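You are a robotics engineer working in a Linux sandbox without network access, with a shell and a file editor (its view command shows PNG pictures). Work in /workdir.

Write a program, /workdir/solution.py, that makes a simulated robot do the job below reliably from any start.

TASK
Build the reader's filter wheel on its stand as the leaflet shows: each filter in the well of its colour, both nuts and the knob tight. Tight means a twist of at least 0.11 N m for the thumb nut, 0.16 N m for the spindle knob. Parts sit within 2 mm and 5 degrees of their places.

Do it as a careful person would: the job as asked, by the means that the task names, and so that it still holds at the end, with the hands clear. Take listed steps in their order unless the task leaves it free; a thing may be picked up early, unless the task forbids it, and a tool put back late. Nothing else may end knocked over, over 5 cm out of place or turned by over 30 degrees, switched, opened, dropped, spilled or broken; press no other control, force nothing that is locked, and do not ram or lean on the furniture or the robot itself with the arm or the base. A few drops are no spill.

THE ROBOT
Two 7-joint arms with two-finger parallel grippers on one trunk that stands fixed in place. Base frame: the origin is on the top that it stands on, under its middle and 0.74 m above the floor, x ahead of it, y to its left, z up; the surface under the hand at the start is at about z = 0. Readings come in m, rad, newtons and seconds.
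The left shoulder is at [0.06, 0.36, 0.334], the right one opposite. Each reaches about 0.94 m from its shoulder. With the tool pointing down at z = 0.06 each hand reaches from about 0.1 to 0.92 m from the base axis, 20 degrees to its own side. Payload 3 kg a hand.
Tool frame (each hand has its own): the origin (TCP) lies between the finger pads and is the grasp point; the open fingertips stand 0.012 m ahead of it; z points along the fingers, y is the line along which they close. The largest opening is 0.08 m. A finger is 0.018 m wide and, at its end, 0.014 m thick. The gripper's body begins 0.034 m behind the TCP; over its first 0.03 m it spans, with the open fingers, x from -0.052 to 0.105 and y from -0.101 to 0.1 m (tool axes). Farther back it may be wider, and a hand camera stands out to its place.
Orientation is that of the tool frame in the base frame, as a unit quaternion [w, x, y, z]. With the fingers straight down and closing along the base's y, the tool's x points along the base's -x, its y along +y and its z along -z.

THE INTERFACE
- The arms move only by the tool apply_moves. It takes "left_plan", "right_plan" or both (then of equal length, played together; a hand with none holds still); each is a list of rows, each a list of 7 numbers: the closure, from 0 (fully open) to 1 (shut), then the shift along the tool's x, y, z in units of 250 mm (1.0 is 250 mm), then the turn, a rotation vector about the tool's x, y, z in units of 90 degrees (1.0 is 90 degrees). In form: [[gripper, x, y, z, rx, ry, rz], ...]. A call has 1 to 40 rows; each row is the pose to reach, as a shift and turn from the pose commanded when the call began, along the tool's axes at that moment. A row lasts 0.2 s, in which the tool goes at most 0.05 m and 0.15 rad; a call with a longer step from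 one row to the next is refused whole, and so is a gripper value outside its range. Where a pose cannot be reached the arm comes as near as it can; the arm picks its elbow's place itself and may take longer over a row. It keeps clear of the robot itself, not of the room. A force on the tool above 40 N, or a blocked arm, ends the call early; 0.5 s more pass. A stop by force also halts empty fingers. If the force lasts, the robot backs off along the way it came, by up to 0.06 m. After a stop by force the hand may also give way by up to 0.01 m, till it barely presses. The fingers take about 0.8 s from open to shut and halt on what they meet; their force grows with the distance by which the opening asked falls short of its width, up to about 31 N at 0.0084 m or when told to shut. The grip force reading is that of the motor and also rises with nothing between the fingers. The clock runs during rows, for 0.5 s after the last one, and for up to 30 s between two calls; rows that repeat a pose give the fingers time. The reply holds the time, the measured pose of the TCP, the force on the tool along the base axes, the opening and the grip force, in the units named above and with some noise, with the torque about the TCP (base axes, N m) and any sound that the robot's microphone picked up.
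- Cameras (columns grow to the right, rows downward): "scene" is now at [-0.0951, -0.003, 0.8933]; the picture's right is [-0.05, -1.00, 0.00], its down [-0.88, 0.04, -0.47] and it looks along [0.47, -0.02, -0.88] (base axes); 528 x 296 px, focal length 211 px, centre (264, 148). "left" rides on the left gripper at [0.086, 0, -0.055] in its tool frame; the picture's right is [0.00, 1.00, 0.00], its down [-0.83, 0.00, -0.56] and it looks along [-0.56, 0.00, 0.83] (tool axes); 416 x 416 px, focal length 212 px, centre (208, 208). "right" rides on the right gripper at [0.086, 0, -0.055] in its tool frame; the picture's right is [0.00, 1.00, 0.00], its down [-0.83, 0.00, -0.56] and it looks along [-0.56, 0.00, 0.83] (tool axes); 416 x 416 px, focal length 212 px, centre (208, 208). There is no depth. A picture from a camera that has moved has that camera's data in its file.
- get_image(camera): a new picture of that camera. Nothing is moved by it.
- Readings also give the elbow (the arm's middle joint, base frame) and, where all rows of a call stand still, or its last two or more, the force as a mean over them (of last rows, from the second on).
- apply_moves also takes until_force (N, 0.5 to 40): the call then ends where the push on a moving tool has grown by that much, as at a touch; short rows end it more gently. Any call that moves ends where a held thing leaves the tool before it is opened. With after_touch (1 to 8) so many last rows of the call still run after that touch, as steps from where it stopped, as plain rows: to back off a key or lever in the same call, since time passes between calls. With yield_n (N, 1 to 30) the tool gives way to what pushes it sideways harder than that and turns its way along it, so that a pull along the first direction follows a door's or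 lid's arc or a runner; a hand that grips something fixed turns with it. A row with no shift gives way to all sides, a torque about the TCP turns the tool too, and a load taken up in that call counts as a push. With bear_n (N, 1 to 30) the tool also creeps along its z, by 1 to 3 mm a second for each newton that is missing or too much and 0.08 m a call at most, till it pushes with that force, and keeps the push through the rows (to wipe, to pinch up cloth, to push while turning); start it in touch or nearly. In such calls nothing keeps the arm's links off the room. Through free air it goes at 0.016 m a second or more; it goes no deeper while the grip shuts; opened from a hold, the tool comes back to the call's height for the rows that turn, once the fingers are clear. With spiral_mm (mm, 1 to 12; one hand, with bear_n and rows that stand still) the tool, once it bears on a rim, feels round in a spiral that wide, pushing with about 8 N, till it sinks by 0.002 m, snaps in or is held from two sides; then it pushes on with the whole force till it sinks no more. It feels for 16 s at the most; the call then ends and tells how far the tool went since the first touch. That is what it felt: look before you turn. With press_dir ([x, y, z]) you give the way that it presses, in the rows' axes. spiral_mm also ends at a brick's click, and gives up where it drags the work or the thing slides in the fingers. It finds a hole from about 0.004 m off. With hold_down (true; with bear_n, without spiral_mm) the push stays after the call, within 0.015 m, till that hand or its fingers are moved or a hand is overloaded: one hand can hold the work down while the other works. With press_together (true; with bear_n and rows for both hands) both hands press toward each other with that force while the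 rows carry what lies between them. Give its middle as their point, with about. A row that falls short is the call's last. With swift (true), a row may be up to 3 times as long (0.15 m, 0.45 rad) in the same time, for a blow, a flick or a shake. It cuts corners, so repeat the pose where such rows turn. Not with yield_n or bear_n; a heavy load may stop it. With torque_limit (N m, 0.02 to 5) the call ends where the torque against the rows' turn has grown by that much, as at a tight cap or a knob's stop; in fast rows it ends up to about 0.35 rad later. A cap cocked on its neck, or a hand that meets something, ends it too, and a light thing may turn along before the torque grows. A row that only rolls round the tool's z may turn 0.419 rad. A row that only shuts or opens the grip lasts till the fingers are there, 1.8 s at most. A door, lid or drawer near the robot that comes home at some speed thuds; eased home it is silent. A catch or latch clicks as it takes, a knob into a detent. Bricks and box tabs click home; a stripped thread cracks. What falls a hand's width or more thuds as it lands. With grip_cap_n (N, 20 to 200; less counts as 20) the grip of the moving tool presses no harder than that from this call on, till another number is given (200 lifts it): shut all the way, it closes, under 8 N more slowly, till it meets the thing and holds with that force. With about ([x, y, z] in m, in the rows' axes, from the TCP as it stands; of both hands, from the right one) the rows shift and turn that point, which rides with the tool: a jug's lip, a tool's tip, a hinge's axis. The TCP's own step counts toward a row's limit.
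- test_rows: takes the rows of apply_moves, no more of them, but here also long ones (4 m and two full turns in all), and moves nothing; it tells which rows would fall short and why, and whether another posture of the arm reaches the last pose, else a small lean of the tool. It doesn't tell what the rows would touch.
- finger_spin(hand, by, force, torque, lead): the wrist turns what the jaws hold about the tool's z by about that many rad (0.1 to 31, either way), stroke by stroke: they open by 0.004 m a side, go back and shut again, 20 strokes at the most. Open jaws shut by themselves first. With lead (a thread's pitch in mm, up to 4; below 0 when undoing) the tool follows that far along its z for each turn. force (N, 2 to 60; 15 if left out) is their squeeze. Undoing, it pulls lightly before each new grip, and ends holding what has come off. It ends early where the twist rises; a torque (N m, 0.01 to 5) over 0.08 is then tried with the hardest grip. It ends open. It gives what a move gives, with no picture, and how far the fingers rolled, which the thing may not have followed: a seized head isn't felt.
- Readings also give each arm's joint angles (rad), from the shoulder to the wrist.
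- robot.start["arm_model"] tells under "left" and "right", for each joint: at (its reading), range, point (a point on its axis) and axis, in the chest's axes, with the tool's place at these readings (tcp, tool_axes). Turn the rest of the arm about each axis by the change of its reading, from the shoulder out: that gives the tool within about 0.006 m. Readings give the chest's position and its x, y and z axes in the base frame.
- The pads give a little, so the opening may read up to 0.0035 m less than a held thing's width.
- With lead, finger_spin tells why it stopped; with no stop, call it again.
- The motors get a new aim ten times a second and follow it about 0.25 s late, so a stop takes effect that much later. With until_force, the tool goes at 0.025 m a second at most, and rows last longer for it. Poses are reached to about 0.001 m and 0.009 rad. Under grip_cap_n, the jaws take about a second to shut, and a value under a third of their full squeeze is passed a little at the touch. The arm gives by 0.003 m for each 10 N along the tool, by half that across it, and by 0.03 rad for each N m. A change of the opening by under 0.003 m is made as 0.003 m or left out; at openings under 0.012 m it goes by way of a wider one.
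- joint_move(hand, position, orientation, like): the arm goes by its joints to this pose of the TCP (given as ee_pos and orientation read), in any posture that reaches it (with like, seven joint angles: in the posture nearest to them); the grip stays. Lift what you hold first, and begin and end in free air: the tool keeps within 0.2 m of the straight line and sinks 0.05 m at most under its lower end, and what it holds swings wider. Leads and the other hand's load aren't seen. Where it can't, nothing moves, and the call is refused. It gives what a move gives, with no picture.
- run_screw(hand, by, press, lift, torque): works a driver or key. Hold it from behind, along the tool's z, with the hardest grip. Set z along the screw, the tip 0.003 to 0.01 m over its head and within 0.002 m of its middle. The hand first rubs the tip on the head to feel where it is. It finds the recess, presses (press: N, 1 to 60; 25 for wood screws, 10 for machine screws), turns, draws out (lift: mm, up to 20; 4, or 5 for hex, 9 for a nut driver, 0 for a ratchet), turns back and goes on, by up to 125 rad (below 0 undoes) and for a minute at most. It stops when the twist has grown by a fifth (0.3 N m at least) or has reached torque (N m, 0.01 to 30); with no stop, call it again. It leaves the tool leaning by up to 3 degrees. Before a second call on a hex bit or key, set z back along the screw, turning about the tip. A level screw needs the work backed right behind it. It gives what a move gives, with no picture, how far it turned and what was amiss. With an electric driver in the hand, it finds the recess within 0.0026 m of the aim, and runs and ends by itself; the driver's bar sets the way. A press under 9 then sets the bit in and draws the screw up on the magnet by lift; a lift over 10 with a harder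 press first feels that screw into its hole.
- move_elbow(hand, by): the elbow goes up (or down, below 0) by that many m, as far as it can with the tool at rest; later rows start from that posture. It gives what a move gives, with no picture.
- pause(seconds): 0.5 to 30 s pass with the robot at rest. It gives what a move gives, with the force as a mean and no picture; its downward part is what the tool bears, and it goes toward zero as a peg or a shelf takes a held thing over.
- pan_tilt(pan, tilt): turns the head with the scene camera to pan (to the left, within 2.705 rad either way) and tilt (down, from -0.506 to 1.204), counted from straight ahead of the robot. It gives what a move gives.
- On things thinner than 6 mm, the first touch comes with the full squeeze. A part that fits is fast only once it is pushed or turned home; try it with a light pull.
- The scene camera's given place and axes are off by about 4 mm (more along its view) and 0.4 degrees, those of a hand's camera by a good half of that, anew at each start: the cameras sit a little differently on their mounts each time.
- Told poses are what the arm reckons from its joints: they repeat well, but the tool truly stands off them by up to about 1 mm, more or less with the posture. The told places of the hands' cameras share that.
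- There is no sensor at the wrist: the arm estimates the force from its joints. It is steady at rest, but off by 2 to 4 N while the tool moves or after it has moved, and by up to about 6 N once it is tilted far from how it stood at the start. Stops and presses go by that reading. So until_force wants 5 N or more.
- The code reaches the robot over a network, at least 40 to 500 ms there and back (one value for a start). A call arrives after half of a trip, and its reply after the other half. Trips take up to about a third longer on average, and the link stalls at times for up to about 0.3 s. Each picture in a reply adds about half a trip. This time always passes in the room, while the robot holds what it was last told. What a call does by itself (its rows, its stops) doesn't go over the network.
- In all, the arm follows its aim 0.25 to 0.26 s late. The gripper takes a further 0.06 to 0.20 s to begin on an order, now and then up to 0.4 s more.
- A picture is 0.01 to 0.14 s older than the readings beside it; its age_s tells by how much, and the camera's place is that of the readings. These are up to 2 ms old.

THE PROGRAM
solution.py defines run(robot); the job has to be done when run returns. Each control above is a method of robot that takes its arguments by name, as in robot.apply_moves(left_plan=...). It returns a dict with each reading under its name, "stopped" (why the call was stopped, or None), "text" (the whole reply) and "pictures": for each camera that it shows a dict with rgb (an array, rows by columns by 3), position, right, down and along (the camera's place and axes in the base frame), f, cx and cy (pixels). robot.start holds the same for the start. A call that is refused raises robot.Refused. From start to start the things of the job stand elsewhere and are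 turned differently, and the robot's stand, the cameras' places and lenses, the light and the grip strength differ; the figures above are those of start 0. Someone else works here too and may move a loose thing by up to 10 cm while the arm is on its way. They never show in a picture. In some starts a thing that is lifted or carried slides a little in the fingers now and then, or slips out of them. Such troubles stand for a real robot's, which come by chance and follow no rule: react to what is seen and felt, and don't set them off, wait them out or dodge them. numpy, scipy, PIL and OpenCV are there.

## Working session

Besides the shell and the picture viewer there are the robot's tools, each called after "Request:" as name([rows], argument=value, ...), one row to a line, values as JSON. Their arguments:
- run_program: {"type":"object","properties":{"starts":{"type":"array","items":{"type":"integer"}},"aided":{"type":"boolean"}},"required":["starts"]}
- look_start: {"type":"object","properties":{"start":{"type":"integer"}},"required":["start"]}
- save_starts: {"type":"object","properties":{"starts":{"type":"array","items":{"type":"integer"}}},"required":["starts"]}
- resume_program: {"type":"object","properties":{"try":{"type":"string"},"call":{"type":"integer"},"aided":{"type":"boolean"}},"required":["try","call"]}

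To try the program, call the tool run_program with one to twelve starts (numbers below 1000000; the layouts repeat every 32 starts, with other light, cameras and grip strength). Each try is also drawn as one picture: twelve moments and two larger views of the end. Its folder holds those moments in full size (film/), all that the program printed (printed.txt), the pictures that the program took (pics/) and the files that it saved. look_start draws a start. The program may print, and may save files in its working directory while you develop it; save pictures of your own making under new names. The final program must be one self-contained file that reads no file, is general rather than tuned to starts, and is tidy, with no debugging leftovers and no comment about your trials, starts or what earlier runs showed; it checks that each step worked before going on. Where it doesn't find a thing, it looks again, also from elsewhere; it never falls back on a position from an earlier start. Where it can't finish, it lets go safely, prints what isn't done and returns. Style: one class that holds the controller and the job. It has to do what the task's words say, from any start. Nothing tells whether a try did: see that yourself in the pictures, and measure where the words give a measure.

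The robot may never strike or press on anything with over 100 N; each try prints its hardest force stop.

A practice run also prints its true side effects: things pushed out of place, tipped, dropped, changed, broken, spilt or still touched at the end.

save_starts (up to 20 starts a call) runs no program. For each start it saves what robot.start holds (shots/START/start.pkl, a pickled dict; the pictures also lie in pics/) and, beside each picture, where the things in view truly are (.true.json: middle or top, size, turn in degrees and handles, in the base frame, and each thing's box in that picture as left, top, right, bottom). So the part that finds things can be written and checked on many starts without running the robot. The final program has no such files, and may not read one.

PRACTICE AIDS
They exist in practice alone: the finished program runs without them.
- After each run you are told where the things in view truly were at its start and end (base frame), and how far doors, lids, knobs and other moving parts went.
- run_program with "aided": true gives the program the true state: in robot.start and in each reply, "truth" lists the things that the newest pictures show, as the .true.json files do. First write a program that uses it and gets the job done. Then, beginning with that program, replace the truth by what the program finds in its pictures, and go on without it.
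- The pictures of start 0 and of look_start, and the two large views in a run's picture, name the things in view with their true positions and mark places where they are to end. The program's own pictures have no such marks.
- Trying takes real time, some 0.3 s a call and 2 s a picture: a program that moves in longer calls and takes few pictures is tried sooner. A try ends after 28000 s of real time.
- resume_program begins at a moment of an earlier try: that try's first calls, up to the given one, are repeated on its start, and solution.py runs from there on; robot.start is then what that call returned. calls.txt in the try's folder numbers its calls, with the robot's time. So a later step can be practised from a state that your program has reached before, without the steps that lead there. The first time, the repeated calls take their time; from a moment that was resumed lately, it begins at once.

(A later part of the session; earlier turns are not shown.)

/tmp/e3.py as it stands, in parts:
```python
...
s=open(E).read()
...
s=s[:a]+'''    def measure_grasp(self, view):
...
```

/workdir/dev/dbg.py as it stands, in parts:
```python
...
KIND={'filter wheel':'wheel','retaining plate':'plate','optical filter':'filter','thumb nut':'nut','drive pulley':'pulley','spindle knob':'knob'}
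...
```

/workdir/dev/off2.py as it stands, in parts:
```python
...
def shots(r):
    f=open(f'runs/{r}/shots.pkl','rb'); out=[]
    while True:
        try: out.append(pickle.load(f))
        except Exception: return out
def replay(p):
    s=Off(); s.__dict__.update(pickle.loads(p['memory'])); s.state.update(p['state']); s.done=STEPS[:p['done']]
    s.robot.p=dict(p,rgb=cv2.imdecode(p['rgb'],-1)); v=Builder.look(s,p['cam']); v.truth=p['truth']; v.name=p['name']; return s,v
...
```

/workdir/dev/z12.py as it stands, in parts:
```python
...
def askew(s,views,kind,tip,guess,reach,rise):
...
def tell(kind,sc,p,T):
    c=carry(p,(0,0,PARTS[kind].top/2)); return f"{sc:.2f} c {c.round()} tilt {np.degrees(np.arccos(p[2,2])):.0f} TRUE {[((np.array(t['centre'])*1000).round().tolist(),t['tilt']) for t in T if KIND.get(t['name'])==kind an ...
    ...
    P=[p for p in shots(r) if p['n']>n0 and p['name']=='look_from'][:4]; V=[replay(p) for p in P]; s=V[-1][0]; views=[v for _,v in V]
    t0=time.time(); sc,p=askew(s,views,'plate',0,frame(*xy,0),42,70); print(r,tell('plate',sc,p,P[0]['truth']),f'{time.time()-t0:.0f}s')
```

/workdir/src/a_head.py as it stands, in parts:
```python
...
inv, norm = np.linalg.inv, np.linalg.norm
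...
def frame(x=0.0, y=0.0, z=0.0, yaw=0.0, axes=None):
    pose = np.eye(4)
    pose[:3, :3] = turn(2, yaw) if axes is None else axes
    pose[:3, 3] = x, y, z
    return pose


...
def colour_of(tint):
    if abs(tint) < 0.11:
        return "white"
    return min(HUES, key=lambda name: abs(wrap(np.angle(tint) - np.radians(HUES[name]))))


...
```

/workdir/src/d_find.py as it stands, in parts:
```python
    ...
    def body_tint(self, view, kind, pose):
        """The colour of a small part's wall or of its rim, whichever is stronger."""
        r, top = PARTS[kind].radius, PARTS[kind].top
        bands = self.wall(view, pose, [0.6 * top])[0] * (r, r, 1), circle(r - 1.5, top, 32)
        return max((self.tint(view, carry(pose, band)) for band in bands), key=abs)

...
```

```bash
cd /workdir; cat src/e_job.py
```

```text
    # ---------------------------------------------------------------- handling

    def grips(self, step, tip):
        """For each hand the grips, in the frame of a part's place, that get it to its seat or nearer to upright."""
        part, seat = PARTS[step.kind], self.assembly() @ step.seat
        if tip != UPRIGHT:
            sides = YAWS if tip == INVERTED else (0,)
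            return dict.fromkeys(SIDES, [tipping_grip(part, tip, side, LEANS[k]) for side in sides for k in (0, -1)])
        tools = [pointing_down(0, 0, part.grip, yaw) for yaw in YAWS]
        period = 2 * np.pi / part.ways
        grips = {}
        for hand in SIDES:
            ways = self.rank(hand, [seat @ tool for tool in tools], opening_at(seat, part.width), dearest=AWKWARD + 5)
            yaws = np.array([yaw_of(inv(seat) @ way.tool) for way in ways])
            grips[hand] = [tool for tool in tools if (abs(wrap(yaws - yaw_of(tool), period)) < 0.01).any()]
        return grips

    def other_grips(self, thing):
        """Sets of grips that only serve to fetch a part, each with the part's width between the jaws and their opening.

        A hand that cannot come nearer takes the part farther out on its fingertips, or sweeps it in with one of them.
        """
        part, holds = PARTS[thing.kind], [(YAWS, PARTS[thing.kind].width)]
        low = part.grip + 1 if thing.kind in DISCS else 17.5
        if thing.tip == SIDEWAYS:
            holds, low = [(YAWS[::12], part.width), (YAWS[6::12], part.top)], max(low, part.radius)
        for offset, play in ((3, None), (7, None), (10, None), (3, 5), (6, 80), (10, 80)):
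            for sides, width in holds:
                opening = min(width + play, 80) if play else opening_at(thing.pose, width)
                aside = 38 - width / 2 if opening == 80 else 0
                tools = [pointing_down(0, 0, low if thing.tip else part.grip, side) for side in sides]
                tools += [slanting(side, offset, low, lean) @ frame(y=y)
                          for side in sides for lean in LEANS if abs(lean) > offset / 20 for y in {aside, -aside}]
                yield tools, width, opening

    def reach_for(self, step, thing):
        """Bring a hand over a part. Returns the grip, the part's width in it, and whether it gets the part on."""
        width = PARTS[step.kind].width
        tiers = [(self.grips(step, thing.tip), width, opening_at(thing.pose, width))]
        tiers += [(dict.fromkeys(SIDES, tools), *sizes) for tools, *sizes in self.other_grips(thing)]
        for tier, (grips, width, opening) in enumerate(tiers):
            choices = {hand: [thing.pose @ tool for tool in tools] for hand, tools in grips.items()}
            tool = self.go_over(choices, opening, dearest=99 if tier or thing.tip else AWKWARD)
            if tool is not None:
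                self.opening[self.hand] = opening
                return tool, width, tier == 0
        raise Setback("no hand gets at it")

    def look_again(self, step, thing, stage):
        """A fresh sighting of the upright part that the hand is coming down to, where the camera has a view of it."""
        view = self.look(self.hand)
        if self.camera(view)[2, 3] < thing.pose[2, 3] + 50 or self.is_hidden(view, thing.pose, TRUNK):
            return thing
        kinds = [step.kind] if stage == 2 else DISCS if step.kind in DISCS else SMALL
        seen = self.sight([view], [(kind, UPRIGHT) for kind in kinds], thing.pose, turn_known=stage > 0)
        if seen.score < (0.2 if stage else 0.35) or gap(seen.pose, thing.pose) > (3 if stage == 2 else 7):
            self.scan(view)
            raise Setback("it is not where it was")
        seen.tint = max(seen.tint, thing.tint, key=abs)
        if not may_be(step, seen):
            self.note(seen)
            raise Setback("from nearby it is another part")
        if stage == 0:
            self.scan(view)
            self.forget(seen)
        return seen

    def close_in(self, step, thing, tool):
        """Go down to a part in stages, in case it has been moved. Returns the last sighting."""
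        for stage in range(3):
            if stage == 1:
                if clearance(placed_balls(tool[None], hand_balls(self.opening[self.hand])), self.obstacles()) < 0.5:
                    self.note(thing)
                    raise Setback("something is in the way")
                self.move(drawn_back(tool, tool[2, 3] + 24))
            elif stage == 2:
                self.feel(tool, stride=5)
            if thing.tip == UPRIGHT:
                before, thing = thing, self.look_again(step, thing, stage)
                tool = frame(*thing.pose[:2, 3] - before.pose[:2, 3]) @ tool
        if abs(self.pose(self.hand)[2, 3] - tool[2, 3]) > 2:
            self.note(thing)
            raise Setback("the fingers met something")
        return thing

    def pick(self, step):
        """Take a step's part and lift it."""
        thing, part = self.find(step), PARTS[step.kind]
        tool, width, suited = self.reach_for(step, thing)
        thing = self.close_in(step, thing, tool)
        grasp, tip, opening = inv(self.pose(self.hand)) @ thing.pose, thing.tip, self.opening[self.hand]
        grasp[1, 3] = 0
        self.grip(0)
        if abs(self.width(self.hand) - width + 1) > 2.5:
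            self.grip(opening)
            self.fallen.add((step.kind, step.colour))
            raise Setback("the fingers did not get it")
        if part.pitch and tip == UPRIGHT and thing.pose[2, 3] > 20:
            self.unscrew(part)
        if tip != UPRIGHT and suited:
            tip -= 1
            grasp = inv(tipping_grip(part, tip, np.pi, LEANS[0 if tool[2, 0] > 0 else -1]))
        self.doubts = []
        self.held = SimpleNamespace(step=step, kind=step.kind, tip=tip, tint=thing.tint, width=width, grasp=grasp)
        self.rise()

    def carry_over(self, places):
        """Bring the held part over one of some poses. Returns that pose, or None."""
        tools = [place @ inv(self.held.grasp) for place in places]
        tool = self.go_over({self.hand: tools}, opening_at(places[0], self.held.width))
        return None if tool is None else tool @ self.held.grasp

    def release(self):
        """Let go of the held part and go up. Returns a sighting of where it was left."""
        held, self.held = self.held, None
        pose = self.pose(self.hand) @ held.grasp
        self.grip(opening_at(pose, held.width))
        self.rise()
        pose = frame(*pose[:3, 3], yaw_of(pose))
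        return SimpleNamespace(kind=held.kind, tip=held.tip, pose=pose, tint=held.tint, trust=1)

    def set_down(self):
        """Put the held part on a free spot of the bench from which it is easily got on."""
        part, tip = PARTS[self.held.kind], self.held.tip
        grips = self.grips(self.held.step, tip)

        def is_handy(place):
            return any(self.rank(hand, [place @ tool for tool in tools], part.width + 14, dearest=EASY + 8 * bool(tip))
                       for hand, tools in grips.items())

        spots = np.array([(x, y, 10, part.radius) for x in range(180, 540, 30) for y in range(-480, 481, 30)])
        free = clearance(spots[:, None], self.obstacles())
        cost = norm(spots[:, :2] - self.pose(self.hand)[:2, 3], axis=1) + 10 * np.maximum(35 - free, 0)
        for x, y, *_ in spots[free > 8][cost[free > 8].argsort()]:
            places = [frame(x, y, 0, yaw) for yaw in YAWS[::2]]
            places = list(filter(is_handy, places)) if tip == SIDEWAYS else places * is_handy(places[0])
            spot = self.carry_over(places) if places else None
            if spot is not None:
                tool = spot @ inv(self.held.grasp)
                self.move(drawn_back(tool, tool[2, 3] + 20))
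                self.feel(tool)
                thing = self.release()
                thing.pose[2, 3] = 0
                self.note(thing)
                return
        raise Failure("there is no free spot to put the part down")

    # ---------------------------------------------------------------- assembling

    def assembly(self):
        return self.stands[self.hand] @ frame(yaw=self.wheel_play)

    def measure_assembly(self, view, screens):
        """The assembly's pose as this picture shows it, past some cylinders that hide it."""
        pose = self.assembly()
        shape = self.fitted(frame()) if self.done else SHAPES["stand"]
        shape = shape._replace(solids=shape.solids + SPINDLE * bool(self.done), screens=moved(screens, inv(pose)))
        return self.fit([view], shape, pose, (0.3, 0.3, 0, 0, 0, 0.01 if self.done else 0.001))

    def measure_grasp(self, view):
        """The held part's pose in the tool's frame as the picture shows it; it must not have slid far.

        Only of a disc does one picture tell the height and the tilt as well.
        """
        shape, expected = SHAPES[self.held.kind], view.tool @ self.held.grasp
        drops, leeway = (6, (2, 2, 1, 0.02, 0.02, 0.03)) if self.held.kind in DISCS else (1, (2, 2, 0, 0, 0, 0))
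        finds = [self.search([view], shape, frame(z=-drop) @ expected, 2, 0.5, blur=0.7) for drop in range(drops)]
        pose = self.fit([view], shape, max(finds, key=lambda find: find[1])[0], leeway, reach=2.5)
        slide = difference(expected, pose)
        if self.match(view, shape, pose)[0] < 0.25 or norm(slide[:2]) > 4 or norm(slide[3:5]) > 0.03:
            raise Setback("it has slid in the fingers")
        return inv(view.tool) @ pose

    def insert(self, tool):
        """Lower the held part until the tool is at its pose, feeling for the way in where it catches."""
        wiggle = np.outer(np.sin(np.arange(1, 25) * np.pi / 6) * np.linspace(0.02, 0.06, 24), (0, 0, 0, 0, 0, 1))
        self.feel(frame(z=-0.5) @ tool)
        for changes, options in 2 * [(np.zeros((3, 6)), {"spiral_mm": 3}), (wiggle, {})]:
            if self.pose(self.hand)[2, 3] < tool[2, 3] + 1.2:
                return
            self.play(changes, bear_n=8, **options)
            here = self.pose(self.hand)
            self.feel(frame(z=tool[2, 3] - here[2, 3] - 0.5) @ here)
        if self.pose(self.hand)[2, 3] > tool[2, 3] + 1.2:
            raise Setback("it does not go in")

    def screw_home(self, part):
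        """Run the held part down its thread with long strokes of the wrist, then tighten it."""
        hand, sign = self.hand, SIGNS[self.hand][6]
        first, last = (LOWEST[6] + 0.35, HIGHEST[6] - 0.35)[::int(sign)]

        def roll(angle):
            count = int(abs(angle) / 0.4) + 1
            return np.outer(np.arange(1, count + 1) / count, (0, 0, 0, 0, 0, angle))

        rest, bottom = (THREAD_TURNS - 0.3) * 2 * np.pi, self.pose(hand)[2, 3] - THREAD_TURNS * part.pitch
        while True:
            angle = min(rest, max(sign * (last - self.joints(hand)[6]), 0.1))
            rest -= angle
            lead = (0, 0, part.pitch * angle / (2 * np.pi), 0, 0, 0)
            if self.play(np.vstack([lead, roll(angle) + lead]), torque_limit=0.4) or rest < 0.1:
                break
            # A hand that stands off the thread's axis feels a push toward it.
            push = (self.state[f"{hand}_force"] @ self.pose(hand)[:3, :3])[:2]
            back = np.vstack([np.zeros(6), roll(-min(rest + 2.5, abs(self.joints(hand)[6] - first)))])
            back[:, :2] = 0.18 * push.clip(-12, 12) * (norm(push) > 4)
            self.play(np.vstack([np.zeros(6), back, back[-1]]), [part.width + 8] * (len(back) + 1) + [0])
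        return self.tighten(part, bottom)

    def tighten(self, part, bottom):
        """Turn on until a fresh grip meets the twist at once. Past the bottom, where fingers slip, ask for less."""
        slips = 0
        for _ in range(9):
            past = self.pose(self.hand)[2, 3] < bottom - 0.5
            reply = self.call("finger_spin", hand=self.hand, by=8, force=30, lead=0.01 if past else part.pitch,
                              torque=part.torque * (1.13 if slips > 1 else 1.3))
            if "rose to the torque" not in reply["text"]:
                slips += past
            elif float(reply["fingers rolled"]) < 0.3:
                return True
        return False

    def unscrew(self, part):
        """Take a part that has gone on badly off its thread again."""
        for _ in range(3):
            self.call("finger_spin", hand=self.hand, by=-20, force=30, lead=-part.pitch)
            if self.width(self.hand) < part.width + 2:
                return
        raise Failure("it does not come off its thread again")

    def check_seat(self, step, thing):
        """Look whether the part that was let go sits in its place; if not, it counts as loose again."""
        view = self.look(self.hand)
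        shape = SHAPES[step.kind]
        if step.kind == "wheel":
            assembly = frame(z=-28) @ self.fit([view], shape, self.assembly() @ step.seat, (0.3, 0.3, 0, 0, 0, 0.03))
        else:
            assembly = self.measure_assembly(view, moved(shape.solids, thing.pose))
        seat = assembly @ step.seat
        shape = shape._replace(screens=self.fitted(inv(step.seat)).solids)
        heights = np.arange(-2, 20, 0.5)
        scores = self.match(view, shape, seat, np.outer(heights, (0, 0, 1)))
        if scores.max() < 0.3:
            self.scan(view)
            raise Setback("it is not in its place")
        if heights[scores.argmax()] > 1.5:
            thing.pose = frame(z=heights[scores.argmax()]) @ seat
            self.note(thing)
            raise Setback("it sits too high")
        self.wheel_play = difference(self.stands[self.hand], assembly)[5]

    def mount(self, step):
        """Put the held part in its seat."""
        part = PARTS[step.kind]
        if self.held.tip != UPRIGHT or self.held.grasp[2, 2] > -0.997:
            raise Setback("it has to be taken again with an upright hand")
        start = frame(z=part.pitch * THREAD_TURNS) @ step.seat
        seat = self.carry_over([self.assembly() @ start @ frame(yaw=yaw) for yaw in YAWS[::len(YAWS) // part.ways]])
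        if seat is None:
            raise Setback("the hand does not get it to its seat")
        above = frame(z=part.entry + 6 - start[2, 3])
        self.move(above @ seat @ inv(self.held.grasp))
        view = self.look(self.hand)
        self.held.grasp = self.measure_grasp(view)
        screens = moved(SHAPES[step.kind].solids, view.tool @ self.held.grasp)
        tool = self.measure_assembly(view, screens) @ inv(self.assembly()) @ seat @ inv(self.held.grasp)
        self.move(frame(z=-3) @ above @ tool)
        self.insert(tool)
        fast = not part.pitch or self.screw_home(part)
        thing = self.release()
        self.check_seat(step, thing)
        if not fast:
            self.note(thing)
            raise Setback("it does not get tight")

    # ---------------------------------------------------------------- the job

    def recover(self):
        """Get the hand up and empty."""
        try:
            self.rise()
            if self.held:
                self.set_down()
        except Setback as setback:
            print(f"Making way: {setback}.")

    def persist(self, name, action):
        """Do something, beginning again after each setback."""
        for self.attempt in range(ATTEMPTS):
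            try:
                return action()
            except Setback as setback:
                print(f"{name}: {setback}; trying again.")
                self.recover()
        raise Failure(f"{name} failed {ATTEMPTS} times")

    def prepare(self):
        for self.hand in SIDES:
            self.rise(370)
        for self.hand in sorted(SIDES, key=lambda hand: SIDES[hand] * self.pose(hand)[1, 3]):
            self.park()
        self.survey(pan=0.25 * (0, 1, -1)[self.attempt % 3])

    def assemble(self, step):
        if not self.held:
            self.pick(step)
        self.mount(step)
        self.done.append(step)

    def build(self):
        try:
            self.persist("survey", self.prepare)
            for step in STEPS:
                self.persist(step.name, lambda: self.assemble(step))
            print("The filter wheel is built.")
        except (Failure, self.robot.Refused) as failure:
            print(f"Stopped: {failure}. Not done: {', '.join(step.name for step in STEPS[len(self.done):])}.")
        try:
            self.recover()
            self.park()
        except (Setback, Failure, self.robot.Refused) as failure:
            print(f"The {self.hand} hand is not parked: {failure}.")


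def run(robot):
    Builder(robot).build()
```

```bash
cd /workdir; cat dev/off2.py; echo ----; cat dev/dbg.py; echo ----; cat dev/p16.py; echo ----; cat dev/p14.py; echo ----; cat dev/res.py; echo; cat dev/lg.sh dev/lg2.sh; cat dev/mk.py; cat dev/sh.py
```

```text
import sys,pickle,glob,time; sys.path.insert(0,'/workdir'); sys.path.insert(0,'/workdir/dev')
import mk; exec(mk.src)
from tl import sheet
import tl
np.set_printoptions(precision=2,suppress=True,linewidth=170)
def pics(r): return pickle.load(open(f'runs/{r}/pics.pkl','rb'))
def overlay(s,v,items,sc=3,crop=True,gain=1.5,mask=False):
    im=np.clip(v.rgb*gain,0,255)
    if mask: im[v.free==0]+=(40,0,0)
    im=cv2.resize(np.clip(im,0,255).astype(np.uint8),None,fx=sc,fy=sc,interpolation=cv2.INTER_CUBIC); U=[]
    for shape,pose in items:
        uv=(s.edges_at(v,shape,pose)[1]+0.5)*sc-0.5; U.append(uv)
        for u in uv:
            if abs(u).max()<9999: cv2.circle(im,(int(round(u[0])),int(round(u[1]))),1,(0,255,0),-1)
    if crop:
        U=np.vstack(U); a=np.maximum(U.min(0)-25,0).astype(int); b=(U.max(0)+25).astype(int); im=im[a[1]:b[1],a[0]:b[0]]
    return im[::-1,::-1] if v.camera!='scene' else im
def alltruth(P):
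    out={}
    for p in P:
        for t in p['truth'] or []: out[(t['name'],round(t['centre'][0],2),round(t['centre'][1],2))]=t
    return list(out.values())
STARTS=(1,2,3,4,5,6,7,8,9,11,13,14)
KIND={'filter wheel':'wheel','retaining plate':'plate','optical filter':'filter','thumb nut':'nut','drive pulley':'pulley','spindle knob':'knob'}
class Fake:
    """Kinematic stand-in for the robot."""
    class Refused(Exception): pass
    def __init__(s): s.start={}; s.log=[]; [s.set(h,Builder.nearest_posture(h,PARKED[h]),s.start) for h in SIDES]
    def set(s,h,q,d,w=80):
        T=forward(h,q)[0][0]; x=Rotation.from_matrix(T[:3,:3]).as_quat()
        d.update({h+'_joint angles':list(q),h+'_ee_pos':T[:3,3]/1000,h+'_orientation':[x[3],*x[:3]],h+'_grip_width':w/1000,'stopped':None,'text':''}); return d
    def joint_move(s,hand,position,orientation,like): s.log.append((hand,np.array(position)*1000,np.array(like))); return s.set(hand,np.array(like),{})
    def test_rows(s,**k): return {'text':'ok'}
    def pan_tilt(s,**k): return {}
    def get_image(s,camera): return {'pictures':{camera:s.p}}
class Off(Builder):
    def __init__(s,P=None): super().__init__(Fake()); s.P=P
    def load(s,p):
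        s.robot.p=p; h=p['cam']
        if h in SIDES:
            x=Rotation.from_matrix(p['pose'][1]).as_quat(); s.state.update({h+'_ee_pos':p['pose'][0],h+'_orientation':[x[3],*x[:3]],h+'_grip_width':p.get('width',80)/1000})
        v=Builder.look(s,h); v.truth=p.get('truth'); v.name=p['name']; return v
    def look(s,c): return s.load(s.P[0])
    def look_from(s,hands,x,y,z,yaw):
        k=[i for i,p in enumerate(s.P) if p['cam']==hands[0] and p['name']==('survey' if z==220 else 'stand')]
        if not k: return None
        return s.load(s.P.pop(k[0]))
def shots(r):
    f=open(f'runs/{r}/shots.pkl','rb'); out=[]
    while True:
        try: out.append(pickle.load(f))
        except Exception: return out
def replay(p):
    s=Off(); s.__dict__.update(pickle.loads(p['memory'])); s.state.update(p['state']); s.done=STEPS[:p['done']]
    s.robot.p=dict(p,rgb=cv2.imdecode(p['rgb'],-1)); v=Builder.look(s,p['cam']); v.truth=p['truth']; v.name=p['name']; return s,v
def box(x0,x1,y0,y1,z0,z1):
    L=[]
    for z in (z0,z1): L+=[(x0,y0,z,x1,y0,z),(x1,y0,z,x1,y1,z),(x1,y1,z,x0,y1,z),(x0,y1,z,x0,y0,z)]
    return L+[(x,y,z0,x,y,z1) for x in (x0,x1) for y in (y0,y1)]
----
import pickle, time
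np.set_printoptions(precision=2, suppress=True, linewidth=170)
KIND={'filter wheel':'wheel','retaining plate':'plate','optical filter':'filter','thumb nut':'nut','drive pulley':'pulley','spindle knob':'knob'}
class Debug(Builder):
    def __init__(s, robot):
        super().__init__(robot); s.shots=[]; s.n=0; s.tag=''; s.file=open('shots.pkl','wb')
    def say(s,*a): print(f"[{s.n} {s.state['t']:.0f}]",*a,flush=True)
    CAP=1900
    def call(s, control, **k):
        if s.state['t']>s.CAP: s.say('TIME CAP'); raise KeyError('cap')
        try: r=super().call(control, **k)
        except s.robot.Refused as e: s.say('REFUSED',control,s.joints(s.hand),[np.round(b,2) for a,b in k.items() if a in('like','position')],e); raise
        s.n+=1; h=s.hand
        if control=='get_image': s.raw=r['pictures'][k['camera']]
        if control=='joint_move':
            e=s.joints(h)-k['like']
            if abs(e).max()>.4: s.say('   posture off',e)
        if control=='test_rows' and 'fall short' in r['text']: s.say('   test',s.pose(h)[:3,3],f'yaw {yaw_of(s.pose(h)):.2f}',s.joints(h),s.joints(OTHER[h]),r['text'][:170])
        opts={a:b for a,b in k.items() if 'plan' not in a}
        if control=='finger_spin' or control=='apply_moves' and (opts or r['stopped']) or control=='joint_move' and r['stopped']:
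            s.say('    ',control,opts,s.pose(h)[:3,3],'F',r[h+'_force'],'T',r[h+'_wrist_torque'][2],'w',r[h+'_grip_width'],r.get('fingers rolled',''),'|',r['stopped'] or '', r['text'][:200].split('\n')[0] if 'spiral_mm' in opts else '')
        if 'microphone' in r.get('text','') or r.get('sound'): s.say('   sound',[l for l in r['text'].split('\n') if 'microphone' in l or 'sound' in l])
        return r
    def look(s,camera):
        v=super().look(camera); p=dict(s.raw); p['rgb']=cv2.imencode('.png',np.asarray(p['rgb']))[1]
        p.update(cam=camera,n=s.n,name=sys_caller(),tag=s.tag,truth=s.state.get('truth'),state={k:x for k,x in s.state.items() if k not in('pictures','truth','arm_model','text')},
                 memory=pickle.dumps({k:getattr(s,k) for k in ('opening','hand','mounts','balance','stands','wheel_play','room','floors','loose','fallen','doubts')}|{'held':s.held and SimpleNamespace(**vars(s.held)|{'step':None})}),done=len(s.done))
        pickle.dump(p,s.file); s.file.flush(); return v
    def assemble(s,step):
        s.tag=step.name; s.say('==',step.name); return super().assemble(step)
    def survey(s,pan):
        super().survey(pan); s.say('stands',[(S[:2,3],round(yaw_of(S),4)) for S in s.stands.values()],[difference(np.eye(4),m)*[1,1,1,1e3,1e3,1e3] for m in s.mounts.values()][1:])
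        s.say('map',*[f"{colour_of(t.tint) if t.kind=='filter' else t.kind}({t.pose[0,3]:.0f},{t.pose[1,3]:.0f}):{t.score:.2f}" for t in s.loose])
    def reach_for(s,*a):
        tool,w,ok=super().reach_for(*a); s.say('  reach',s.hand,tool[:3,3],f'yaw {yaw_of(tool):.2f} lean {np.arcsin(tool[2,0]):.2f} tip {a[1].tip} {ok} w {w} op {s.opening[s.hand]}',s.joints(s.hand)); return tool,w,ok
    def sight(s,view,*a,**k):
        t=super().sight(view,*a,**k)
        if sys_caller()=='look_again': s.say('    sight',t.kind,t.tip,colour_of(t.tint),f'{abs(t.tint):.2f}/{np.degrees(np.angle(t.tint)):.0f}',t.pose[:2,3],f'yaw {np.degrees(yaw_of(t.pose)):.1f} score {t.score:.2f}','tcp',view[0].tool[:3,3])
        return t
    def told(s,t):
        if t is None: return 'None'
        T=[u for u in s.state.get('truth') or [] if u['name'] in KIND and np.hypot(*np.array(u['centre'][:2])*1000-t.pose[:2,3])<20]
        return f"{t.kind} tip{t.tip} {colour_of(t.tint)} {t.pose[:3,3].round(1)} yaw {np.degrees(yaw_of(t.pose)):.0f} score {getattr(t,'score',9):.2f} TRUE {[(KIND[u['name']],(np.array(u['centre'])*1000).round().tolist(),u['yaw'],u['tilt']) for u in T]}"
    def hunt(s,view,step):
        t0=time.process_time(); L=super().hunt(view,step); s.say('    hunt',view.tool[:2,3],f'{time.process_time()-t0:.1f}s',*['\n         '+s.told(t) for t in L]); return L
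    def inspect(s,step,thing):
        s.say('   inspect',s.told(thing)); t=super().inspect(step,thing); s.say('   ->',s.told(t)); return t
    def label_side(s,view,pose):
        r=super().label_side(view,pose); s.say('      label',round(100*float(r),2)); return r
    def measure_grasp(s,view):
        e=view.tool@s.held.grasp; S=SHAPES[s.held.kind]; d=s.held.kind in DISCS
        out=[]
        for lee in ((2,2,0,0,0,.03*d),(2,2,2,.05,.05,.03*d)):
            p=s.fit([view],S,e,lee,reach=4); D=difference(e,p); R=s.held.grasp[:3,:3]; out+=[R@D[:3],np.degrees(R@D[3:]),round(float(s.match(view,S,p)[0]),2)]
        s.say('    grasp',s.held.grasp[:3,3],'w',s.width(s.hand),*out)
        return super().measure_grasp(view)
    def measure_assembly(s,view,screens):
        p=super().measure_assembly(view,screens); s.say('    assembly',difference(s.stands[s.hand],p)[[0,1,5]]*[1,1,57.3]); return p
    def insert(s,tool):
        s.say('    insert',tool[:3,3],'now',difference(tool,s.pose(s.hand))*[1,1,1,1e3,1e3,1e3])
        super().insert(tool)
    def match(s,view,shape,pose,shifts=((0,0,0),),blur=0.0):
        r=super().match(view,shape,pose,shifts,blur)
        if sys_caller()=='check_seat': s.say('    seat',np.asarray(shifts)[r.argmax()],round(float(r.max()),2))
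        return r
def sys_caller():
    import sys
    return sys._getframe(2).f_code.co_name
def run(robot):
    Debug(robot).build()
----
class Chaos(Debug):
    CAP=2300
    def survey(s,pan):
        super().survey(pan)
        s.rng=np.random.default_rng(int(abs(s.stands['left'][0,3])*1000))
        s.todo={int(s.rng.choice([1,2,3])),int(s.rng.choice([4,4,5])),int(s.rng.choice([6,7,8]))}|set(s.rng.choice([9,10,12,13],2,replace=False).tolist())
        s.say('drops',s.todo)
    def carry_over(s,places):
        r=super().carry_over(places)
        if r is not None and sys_caller()=='mount' and len(s.done) in s.todo:
            s.todo.remove(len(s.done)); d=s.rng.uniform(-25,25,2)
            s.move(frame(*d)@s.pose(s.hand)); held=s.held; s.held=None
            s.grip(held.width+10); s.call('pause',seconds=1); s.look(s.hand)
            s.say('DROPPED',held.step.name,s.pose(s.hand)[:3,3],[(KIND[u['name']],(np.array(u['centre'])*1000).round().tolist(),u['tilt']) for u in s.state['truth'] if KIND.get(u['name'])==held.kind and (held.kind!='filter' or abs(u['centre'][2]-.038)>.002 and u['centre'][2]>.009 or u['tilt']>3)])
            s.fallen.add((held.kind,held.step.colour)); s.opening[s.hand]=40
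            raise Setback('dropped on purpose')
        return r
    def assemble(s,step):
        if s.attempt==0: s.t0=s.state['t']
        if s.state['t']>s.t0+650: raise Failure('too long')
        return super().assemble(step)
def run(robot):
    Chaos(robot).build()
----
def run(robot):
    s=Debug(robot); s.__dict__.update(MEMORY); s.n=N0; s.hand='right'
    s.loose=[SimpleNamespace(kind=KIND[t['name']],tip=0,pose=frame(*np.array(t['centre'][:2])*1000,0),tint=0j,trust=1,t=t) for t in TRUTH if t['name'] in KIND]
    every=list(s.loose); ups=0
    for th in every:
        t=th.t
        if t['tilt']<5:
            if th.kind!='filter' or ups>1: continue
            ups+=1
        s.tag=f"{th.kind} {t['tilt']}"; s.say(s.tag,t['centre'])
        s.loose=[u for u in every if u is not th]
        for k in range(4):
            try:
                tool=s.go_over({h:[th.pose@pointing_down(0,0,55,k*np.pi/2+d) for d in (0,.3,-.3)] for h in SIDES},80,dearest=8)
                if tool is None: continue
                s.look(s.hand); s.move(tool); s.look(s.hand); s.rise()
            except Setback as e: s.say(e); s.rise()
----
# res.py run n : writes dev/_mem.py with the memory at the last picture up to call n
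exec(open('dev/off2.py').read())
import base64,zlib
p=[p for p in shots(sys.argv[1]) if p['n']<=int(sys.argv[2])][-1]
m=pickle.loads(p['memory']); print(p['n'],p['name'],p['tag'],p['done'],m['hand'],m['held'])
T=alltruth([q for q in shots(sys.argv[1]) if p['n']-25<=q['n']<=p['n']])
open('dev/_mem.py','w').write(f"import base64,zlib\nMEMORY=pickle.loads(zlib.decompress(base64.b64decode({base64.b64encode(zlib.compress(p['memory']))!r})))\nDONE={p['done']}\nN0={int(sys.argv[2])}\nTRUTH={T!r}\n")

#!/bin/bash
sed -e 's/stopped in row \([0-9]*\) ([a-z]* hand): the force on the tool changed.*/TOUCH\1/' -e 's/stopped in row \([0-9]*\) ([a-z]* hand): the torque grew.*/TORQUE\1/' -e 's/; the commanded pose.*//' -e 's/apply_moves //' -e 's/  */ /g' -e "s/'until_force': 15/uf/" -e 's/00000000000[0-9]*//' -e 's/99999999999[0-9]*//' runs/$1/printed.txt | cut -c1-${2:-200}
#!/bin/bash
bash dev/lg.sh $1 400 | grep -vE "sight|posture off|label|^\[[0-9 ]*\] hunt|^ [a-z]* tip" | sed -e 's/\.0\b//g' -e 's/\[ /[/g' -e 's/ \]/]/g' -e 's/ F \[.*| */ /' -e 's/ op \([0-9.]*\) \[.*/ op \1/' | cut -c1-${2:-170}
import sys
src=''.join(open(f'/workdir/src/{n}.py').read() for n in ('a_head','b_arm','c_vision','d_find','e_job'))
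if __name__=='__main__':
    for extra in sys.argv[1:]: src+='\n\n'+open(f'/workdir/dev/{extra}.py').read()
    compile(src,'solution.py','exec'); open('/workdir/solution.py','w').write(src); print(len(src.splitlines()),'lines')
exec(open('dev/off2.py').read())
# sh.py run n0 n1 [gain]
r,a,b=sys.argv[1],int(sys.argv[2]),int(sys.argv[3]); g=float(sys.argv[4]) if len(sys.argv)>4 else 1.5
P=[p for p in shots(r) if a<=p['n']<=b][:12]; ims=[]
for p in P:
    im=np.clip(cv2.imdecode(p['rgb'],-1)[...,::-1]*g,0,255).astype(np.uint8); im=cv2.resize(im,(500,500))
    cv2.putText(im,f"{p['n']} {p['name']} {p['tag']}",(5,490),0,.6,(0,255,255)); ims.append(im)
while len(ims)%3: ims.append(ims[0]*0)
cv2.imwrite('v/sh.png',np.vstack([np.hstack(ims[i:i+3]) for i in range(0,len(ims),3)]))
for p in P: print(p['n'],[(t['name'][-6:],(np.array(t['centre'])*1000).round().tolist()) for t in p['truth'] or [] if (len(sys.argv)>5 and sys.argv[5] in t['name'])])
```

```bash
cd /workdir; ls runs; ls runs/024_start0 | head; df -h /workdir | tail -1
```

```text
002_start1
003_start0
004_start0
005_start0
006_start0
007_start0
008_start0
009_start0
010_start0
011_start0
012_start1
012_start11
012_start13
012_start14
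012_start2
012_start3
012_start4
012_start5
012_start6
012_start7
012_start8
012_start9
013_start0
014_start0
015_start0
015_start13
015_start3
015_start7
016_start0
016_start13
016_start3
016_start7
017_start14
017_start4
017_start5
017_start6
018_start0
018_start6
019_start1
019_start2
019_start37
019_start38
020_start0
020_start3
020_start39
020_start45
021_start3
022_start10
022_start11
022_start8
022_start9
023_start11
023_start2
023_start38
023_start8
024_start0
024_start10
024_start12
024_start9
calls.txt
film
film.png
pics
printed.txt
shots.pkl
solution.py
/dev/vda        252G  3.7G   78G   5% /
```

```bash
cd /workdir; cat > dev/z13.py <<'EOF'
__name__='x'
exec(open('dev/z12.py').read())
# all inspections of the chaos runs
for r in sys.argv[1:]:
    P=shots(r); groups=[]; 
    for p in P:
        if p['name']=='look_round':
            if groups and p['n']-groups[-1][-1]['n']<9 and len(groups[-1])<4: groups[-1].append(p)
            else: groups.append([p])
    txt=open(f'runs/{r}/printed.txt').read()
    ins=[(int(m[1]),m[2],np.array([float(x) for x in m[3].split()])) for m in re.finditer(r'\[(\d+) \d+\]\s+inspect (\w+) tip\d \w+ \[([^\]]*)\]',txt)]
    res=[(int(m[1]),m[2]) for m in re.finditer(r'\[(\d+) \d+\]\s+-> (.*)',txt)]
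    for (n,kind,xyz),(n2,out) in zip(ins,res):
        G=[p for p in P if p['name']=='look_round' and n<p['n']<=n2]
        if not G: continue
        T=[t for p in G for t in p['truth'] if KIND.get(t['name'])==kind and norm(np.array(t['centre'][:2])*1000-xyz[:2])<25]
        T={(tuple((np.array(t['centre'])*1000).round()),t['tilt']) for t in T}
        print(r,n,G[0]['tag'],len(G),xyz,'->',out[:60],'|',T)
EOF
python3 dev/z13.py 024_start0 024_start9 024_start10 024_start12 | sed -e 's/np.float64//g' | cut -c1-220
```

```text
024_start0 95 blue filter 4 [470.5  51.9  -0. ] -> filter tip2 blue [467.3  52.1   0. ] yaw 0 score 0.70 TRUE [ | {(((468.0), (52.0), (7.0)), 180)}
024_start0 131 blue filter 4 [327.8 145.7   0. ] -> None | set()
024_start0 154 blue filter 4 [346.4  -3.1  36. ] -> None | set()
024_start0 174 blue filter 4 [308.2 128.6   0. ] -> filter tip0 blue [307.7 128.7   0. ] yaw -0 score 0.74 TRUE  | {(((308.0), (129.0), (7.0)), 0)}
024_start0 254 white filter 4 [371.7 -74.   36. ] -> None | set()
024_start0 275 white filter 4 [277.7 -76.7  36. ] -> None | set()
024_start0 296 white filter 4 [259.2 -52.   36. ] -> filter tip0 white [260.6 -52.1  36.2] yaw 0 score 0.76 TRUE  | {(((261.0), (-52.0), (43.0)), 0)}
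024_start0 386 orange filter 4 [ 290.  -174.8    0. ] -> filter tip2 orange [ 289.2 -174.9    0. ] yaw -0 score 0.42  | {(((287.0), (-175.0), (11.0)), 21)}
024_start0 418 orange filter 4 [ 210.1 -180.6    0. ] -> filter tip0 orange [ 211. -181.    0.] yaw -90 score 0.72 TR | {(((209.0), (-181.0), (7.0)), 0)}
024_start0 543 thumb nut 1 4 [423.2  86.3  -0. ] -> nut tip1 yellow [420.6 100.7   0. ] yaw 104 score 0.43 TRUE  | {(((421.0), (101.0), (10.0)), 90)}
024_start0 577 thumb nut 1 4 [420.  120.4   0. ] -> nut tip1 yellow [420.9 120.4   0. ] yaw -150 score 0.46 TRUE | {(((419.0), (120.0), (10.0)), 90)}
024_start0 613 thumb nut 1 4 [359.7 150.4   0. ] -> nut tip0 yellow [359.  151.4   0. ] yaw 120 score 0.55 TRUE  | {(((359.0), (152.0), (7.0)), 0)}
024_start0 675 thumb nut 2 4 [ 353.4 -103.5   48. ] -> None | set()
024_start0 697 thumb nut 2 4 [ 324.3 -153.8   -0. ] -> nut tip1 yellow [ 325.7 -150.7    0. ] yaw -89 score 0.36 TR | {(((324.0), (-151.0), (10.0)), 90)}
024_start0 729 thumb nut 2 4 [ 420.3 -240.1    0. ] -> nut tip1 yellow [ 412.5 -237.1    0. ] yaw 60 score 0.64 TRU | {(((413.0), (-237.0), (10.0)), 90)}
024_start0 762 thumb nut 2 4 [ 420.7 -209.6    0. ] -> nut tip0 yellow [ 420.1 -209.6    0. ] yaw 90 score 0.81 TRU | {(((421.0), (-210.0), (7.0)), 0)}
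024_start0 839 drive pulley 4 [345.2 -93.8  48. ] -> None | {(((345.0), (-96.0), (63.0)), 157)}
024_start0 859 drive pulley 4 [ 306.4 -134.4    8. ] -> None | set()
024_start0 884 drive pulley 4 [334.8 -58.   48. ] -> None | set()
024_start0 910 drive pulley 4 [ 344.  -104.4   48. ] -> None | {(((345.0), (-96.0), (63.0)), 157)}
024_start0 933 drive pulley 4 [420.2 -42.5   8. ] -> None | set()
024_start0 954 drive pulley 4 [420.2 -72.3   0. ] -> None | set()
024_start0 981 drive pulley 4 [249.7 -99.7   8. ] -> None | set()
024_start0 1007 drive pulley 4 [299.8 -85.2  48. ] -> None | set()
024_start0 1051 drive pulley 4 [ 297.9 -110.5   48. ] -> None | set()
024_start0 1089 drive pulley 4 [348.1 -98.8  48. ] -> None | {(((345.0), (-96.0), (63.0)), 157)}
024_start0 1111 drive pulley 4 [331.7 -53.4  48. ] -> None | set()
024_start0 1147 drive pulley 4 [421.4 -70.    0. ] -> None | set()
024_start0 1173 drive pulley 4 [190.5  63.6  -0. ] -> None | set()
024_start0 1195 drive pulley 4 [ 248.8 -100.8    8. ] -> None | set()
024_start0 1221 drive pulley 4 [ 427.1 -167.6    0. ] -> None | set()
024_start0 1254 drive pulley 4 [ 307.4 -367.9    7. ] -> None | set()
024_start9 109 blue filter 4 [315.5  65.4  -0. ] -> filter tip0 blue [315.3  64.5   0. ] yaw -0 score 0.63 TRUE  | {(((315.0), (64.0), (7.0)), 0)}
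024_start9 184 white filter 4 [228.5   9.7  -0. ] -> filter tip0 white [228.    9.4   0. ] yaw -0 score 0.78 TRUE | {(((228.0), (9.0), (7.0)), 0)}
024_start9 274 orange filter 4 [ 242.5 -184.1   -0. ] -> filter tip2 orange [ 242.6 -184.     0. ] yaw -0 score 0.61  | {(((242.0), (-184.0), (7.0)), 180)}
024_start9 307 orange filter 4 [ 419.9 -239.6    0. ] -> filter tip1 orange [ 424.2 -239.6    0. ] yaw -90 score 0.72 | {(((424.0), (-239.0), (13.0)), 90)}
024_start9 341 orange filter 4 [ 420.3 -329.6    0. ] -> filter tip0 orange [ 419.4 -327.4    0. ] yaw 120 score 0.83 | {(((419.0), (-328.0), (7.0)), 0)}
024_start10 109 blue filter 4 [333.8  89.   36. ] -> filter tip0 blue [333.7  88.6  36.4] yaw -0 score 0.59 TRUE  | {(((334.0), (89.0), (43.0)), 0)}
024_start10 206 white filter 4 [299.7   4.2  36. ] -> None | set()
024_start10 228 white filter 4 [369.8  26.2  36. ] -> None | set()
024_start10 254 white filter 4 [286.5  68.6  36. ] -> None | set()
024_start10 276 white filter 4 [359.8 119.8   8. ] -> None | set()
024_start10 297 white filter 4 [299.  119.9   8. ] -> None | set()
024_start10 317 white filter 4 [314.   72.3  36. ] -> None | {(((311.0), (93.0), (38.0)), 0)}
024_start10 340 white filter 4 [338.5   3.4  36. ] -> None | set()
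024_start10 362 white filter 4 [253.3  67.1   8. ] -> None | set()
024_start10 383 white filter 4 [252.7  41.9   8. ] -> None | set()
024_start10 404 white filter 4 [263.7   4.5   8. ] -> None | set()
024_start10 427 white filter 4 [305.4  -6.8  36. ] -> None | set()
024_start10 448 white filter 4 [276.8  17.   36. ] -> None | set()
024_start10 469 white filter 4 [279.2  57.9  36. ] -> None | set()
024_start10 492 white filter 4 [342.3  -7.8  36. ] -> None | set()
024_start10 514 white filter 4 [259.2  32.2  36. ] -> None | set()
024_start10 535 white filter 4 [297. -36.   8.] -> None | set()
024_start10 558 white filter 4 [ 279.4 -110.2    7. ] -> None | set()
024_start10 578 white filter 2 [ 21.1 226.3   0. ] -> filter tip0 white [ 22.2 225.3   0. ] yaw 0 score 0.92 TRUE  | {(((22.0), (226.0), (7.0)), 0)}
024_start12 107 blue filter 4 [355.8  93.2  36. ] -> None | {(((370.0), (82.0), (48.0)), 34)}
024_start12 127 blue filter 4 [367.7  80.8  36. ] -> None | {(((378.0), (64.0), (38.0)), 0), (((370.0), (82.0), (48.0)), 34)}
024_start12 157 blue filter 4 [377.1  69.   36. ] -> None | {(((378.0), (64.0), (38.0)), 0), (((370.0), (82.0), (48.0)), 34)}
024_start12 180 blue filter 4 [371.   96.5  36. ] -> None | {(((370.0), (82.0), (48.0)), 34)}
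024_start12 202 blue filter 4 [353.5 107.6  36. ] -> None | set()
024_start12 235 blue filter 4 [344.5  85.1  36. ] -> None | set()
024_start12 264 blue filter 4 [390.   98.3   8. ] -> None | {(((372.0), (87.0), (49.0)), 90), (((373.0), (88.0), (49.0)), 90)}
024_start12 331 blue filter 4 [372.9  88.5  36. ] -> filter tip1 blue [372.7  86.3  36.6] yaw 120 score 0.37 TRUE | {(((372.0), (87.0), (49.0)), 90)}
024_start12 366 blue filter 4 [287.7 199.8   0. ] -> filter tip0 blue [301.5 191.1   0. ] yaw 149 score 0.59 TRUE | {(((301.0), (192.0), (7.0)), 0)}
024_start12 441 white filter 4 [274.6  76.6  36. ] -> filter tip0 white [274.8  77.   36.3] yaw 0 score 0.59 TRUE  | {(((275.0), (78.0), (43.0)), 0)}
024_start12 568 green filter 4 [448.1  27.6   0. ] -> filter tip2 green [446.9  26.6   0. ] yaw 0 score 0.43 TRUE  | {(((447.0), (26.0), (7.0)), 180)}
024_start12 602 green filter 4 [450.3 -89.6   0. ] -> filter tip2 green [451.1 -89.8   0. ] yaw 120 score 0.50 TRU | {(((451.0), (-90.0), (7.0)), 180)}
024_start12 639 green filter 4 [ 420.1 -149.8    0. ] -> filter tip1 green [ 418.2 -149.7    0. ] yaw -90 score 0.55  | {(((418.0), (-149.0), (13.0)), 90)}
024_start12 673 green filter 4 [ 420.1 -240.5    0. ] -> filter tip0 green [ 419.9 -240.8    0. ] yaw 90 score 0.75 T | {(((420.0), (-240.0), (7.0)), 0)}
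```

```bash
cd /workdir; cat > dev/z14.py <<'EOF'
__name__='x'
exec(open('dev/z12.py').read())
def cases(r):
    P=shots(r); txt=open(f'runs/{r}/printed.txt').read()
    ins=[(int(m[1]),m[2],np.array([float(x) for x in m[3].split()])) for m in re.finditer(r'\[(\d+) \d+\]\s+inspect (\w+) tip\d \w+ \[([^\]]*)\]',txt)]
    res=[(int(m[1]),m[2]) for m in re.finditer(r'\[(\d+) \d+\]\s+-> (.*)',txt)]
    for (n,kind,xyz),(n2,out) in zip(ins,res):
        G=[p for p in P if p['name']=='look_round' and n<p['n']<=n2]
        if G: yield n,kind,xyz,out,G
if len(sys.argv)>1 and sys.argv[0].endswith('z14.py'):
  for r in sys.argv[1:]:
    for n,kind,xyz,out,G in cases(r):
        if not(out=='None' or n==386): continue
        V=[replay(p) for p in G]; s=V[-1][0]; views=[v for _,v in V]; t0=time.time()
        sc,p=askew(s,views,kind,0,frame(*xyz),21,14)
        tint=max((s.body_tint(v,kind,p) for v in views),key=abs)
        print(r,n,G[0]['tag'],xyz,colour_of(tint),tell(kind,sc,p,G[0]['truth']),f'{time.time()-t0:.0f}s',flush=True)
EOF
python3 dev/z14.py 024_start0 024_start12 024_start10| cut -c1-200
```

```text
024_start0 131 blue filter [327.8 145.7   0. ] blue 0.71 c [308. 129.   7.] tilt 3 TRUE [([308.0, 129.0, 7.0], 0)] 1s
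024_start0 154 blue filter [346.4  -3.1  36. ] blue 0.34 c [355.  -4.  43.] tilt 37 TRUE [] 0s
024_start0 254 white filter [371.7 -74.   36. ] green 0.32 c [380. -77.  42.] tilt 36 TRUE [] 0s
024_start0 275 white filter [277.7 -76.7  36. ] white 0.34 c [260. -55.  43.] tilt 12 TRUE [([261.0, -52.0, 43.0], 0)] 0s
024_start0 386 orange filter [ 290.  -174.8    0. ] orange 0.69 c [ 289. -175.   11.] tilt 19 TRUE [([287.0, -175.0, 11.0], 21)] 0s
024_start0 675 thumb nut 2 [ 353.4 -103.5   48. ] orange 0.38 c [ 331. -117.   56.] tilt 8 TRUE [([329.0, -118.0, 55.0], 0)] 0s
024_start0 839 drive pulley [345.2 -93.8  48. ] white 0.77 c [344. -96.  63.] tilt 23 TRUE [([345.0, -96.0, 63.0], 157)] 0s
024_start0 859 drive pulley [ 306.4 -134.4    8. ] white 0.12 c [ 301. -113.   23.] tilt 35 TRUE [] 0s
024_start0 884 drive pulley [334.8 -58.   48. ] white 0.28 c [332. -52.  55.] tilt 14 TRUE [] 0s
024_start0 910 drive pulley [ 344.  -104.4   48. ] white 0.75 c [347. -95.  63.] tilt 21 TRUE [([345.0, -96.0, 63.0], 157)] 0s
024_start0 933 drive pulley [420.2 -42.5   8. ] white 0.18 c [400. -42.  25.] tilt 35 TRUE [] 1s
024_start0 954 drive pulley [420.2 -72.3   0. ] white 0.15 c [442. -70.   7.] tilt 34 TRUE [] 0s
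024_start0 981 drive pulley [249.7 -99.7   8. ] white 0.14 c [270. -91.  19.] tilt 39 TRUE [] 0s
024_start0 1007 drive pulley [299.8 -85.2  48. ] white 0.17 c [282. -86.  55.] tilt 37 TRUE [] 0s
024_start0 1051 drive pulley [ 297.9 -110.5   48. ] red 0.14 c [ 301. -102.   55.] tilt 18 TRUE [] 0s
024_start0 1089 drive pulley [348.1 -98.8  48. ] white 0.68 c [345. -95.  63.] tilt 22 TRUE [([345.0, -96.0, 63.0], 157)] 0s
024_start0 1111 drive pulley [331.7 -53.4  48. ] white 0.25 c [335. -52.  59.] tilt 17 TRUE [] 0s
024_start0 1147 drive pulley [421.4 -70.    0. ] white 0.17 c [401. -71.  17.] tilt 38 TRUE [] 1s
024_start0 1173 drive pulley [190.5  63.6  -0. ] white 0.18 c [172.  75.  20.] tilt 40 TRUE [] 1s
024_start0 1195 drive pulley [ 248.8 -100.8    8. ] white 0.12 c [ 262. -122.   15.] tilt 37 TRUE [] 1s
024_start0 1221 drive pulley [ 427.1 -167.6    0. ] white 0.15 c [ 445. -176.   21.] tilt 38 TRUE [] 1s
024_start0 1254 drive pulley [ 307.4 -367.9    7. ] white 0.24 c [ 296. -356.   15.] tilt 42 TRUE [] 1s
024_start12 107 blue filter [355.8  93.2  36. ] blue 0.61 c [370.  81.  48.] tilt 34 TRUE [([370.0, 82.0, 48.0], 34), ([378.0, 64.0, 38.0], 0)] 1s
024_start12 127 blue filter [367.7  80.8  36. ] blue 0.41 c [371.  82.  48.] tilt 34 TRUE [([370.0, 82.0, 48.0], 34), ([378.0, 64.0, 38.0], 0)] 1s
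024_start12 157 blue filter [377.1  69.   36. ] blue 0.62 c [370.  81.  49.] tilt 34 TRUE [([370.0, 82.0, 48.0], 34), ([378.0, 64.0, 38.0], 0)] 1s
024_start12 180 blue filter [371.   96.5  36. ] blue 0.49 c [371.  82.  48.] tilt 35 TRUE [([370.0, 82.0, 48.0], 34), ([378.0, 64.0, 38.0], 0)] 0s
024_start12 202 blue filter [353.5 107.6  36. ] blue 0.27 c [372.  86.  52.] tilt 37 TRUE [([370.0, 82.0, 48.0], 34), ([378.0, 64.0, 38.0], 0)] 0s
024_start12 235 blue filter [344.5  85.1  36. ] blue 0.25 c [366.  82.  48.] tilt 34 TRUE [([370.0, 82.0, 48.0], 34), ([378.0, 64.0, 38.0], 0)] 1s
024_start12 264 blue filter [390.   98.3   8. ] blue 0.26 c [382.  86.  15.] tilt 39 TRUE [] 0s
024_start10 206 white filter [299.7   4.2  36. ] orange 0.32 c [306.  -4.  42.] tilt 37 TRUE [] 1s
024_start10 228 white filter [369.8  26.2  36. ] green 0.38 c [381.  23.  42.] tilt 41 TRUE [] 0s
024_start10 254 white filter [286.5  68.6  36. ] violet 0.28 c [308.  90.  43.] tilt 36 TRUE [([311.0, 93.0, 38.0], 0)] 0s
024_start10 276 white filter [359.8 119.8   8. ] blue 0.30 c [360.  99.  29.] tilt 35 TRUE [([350.0, 93.0, 38.0], 0)] 0s
024_start10 297 white filter [299.  119.9   8. ] violet 0.34 c [301. 106.  28.] tilt 36 TRUE [([311.0, 93.0, 38.0], 0)] 0s
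024_start10 317 white filter [314.   72.3  36. ] violet 0.45 c [308.  93.  43.] tilt 38 TRUE [([311.0, 93.0, 38.0], 0)] 0s
024_start10 340 white filter [338.5   3.4  36. ] yellow 0.43 c [353.  -5.  41.] tilt 39 TRUE [] 0s
024_start10 362 white filter [253.3  67.1   8. ] white 0.35 c [274.  70.  24.] tilt 37 TRUE [] 0s
024_start10 383 white filter [252.7  41.9   8. ] red 0.45 c [275.  27.  28.] tilt 14 TRUE [] 0s
024_start10 404 white filter [263.7   4.5   8. ] red 0.51 c [276.  20.  24.] tilt 34 TRUE [] 0s
024_start10 427 white filter [305.4  -6.8  36. ] orange 0.34 c [287. -10.  55.] tilt 32 TRUE [] 0s
024_start10 448 white filter [276.8  17.   36. ] red 0.36 c [286.  29.  42.] tilt 20 TRUE [] 0s
024_start10 469 white filter [279.2  57.9  36. ] white 0.25 c [288.  52.  47.] tilt 36 TRUE [] 0s
024_start10 492 white filter [342.3  -7.8  36. ] yellow 0.29 c [351.  -7.  42.] tilt 42 TRUE [] 0s
024_start10 514 white filter [259.2  32.2  36. ] red 0.39 c [280.  29.  42.] tilt 39 TRUE [] 0s
024_start10 535 white filter [297. -36.   8.] orange 0.33 c [309. -19.  16.] tilt 38 TRUE [] 0s
024_start10 558 white filter [ 279.4 -110.2    7. ] white 0.16 c [296. -89.  27.] tilt 34 TRUE [] 0s
```

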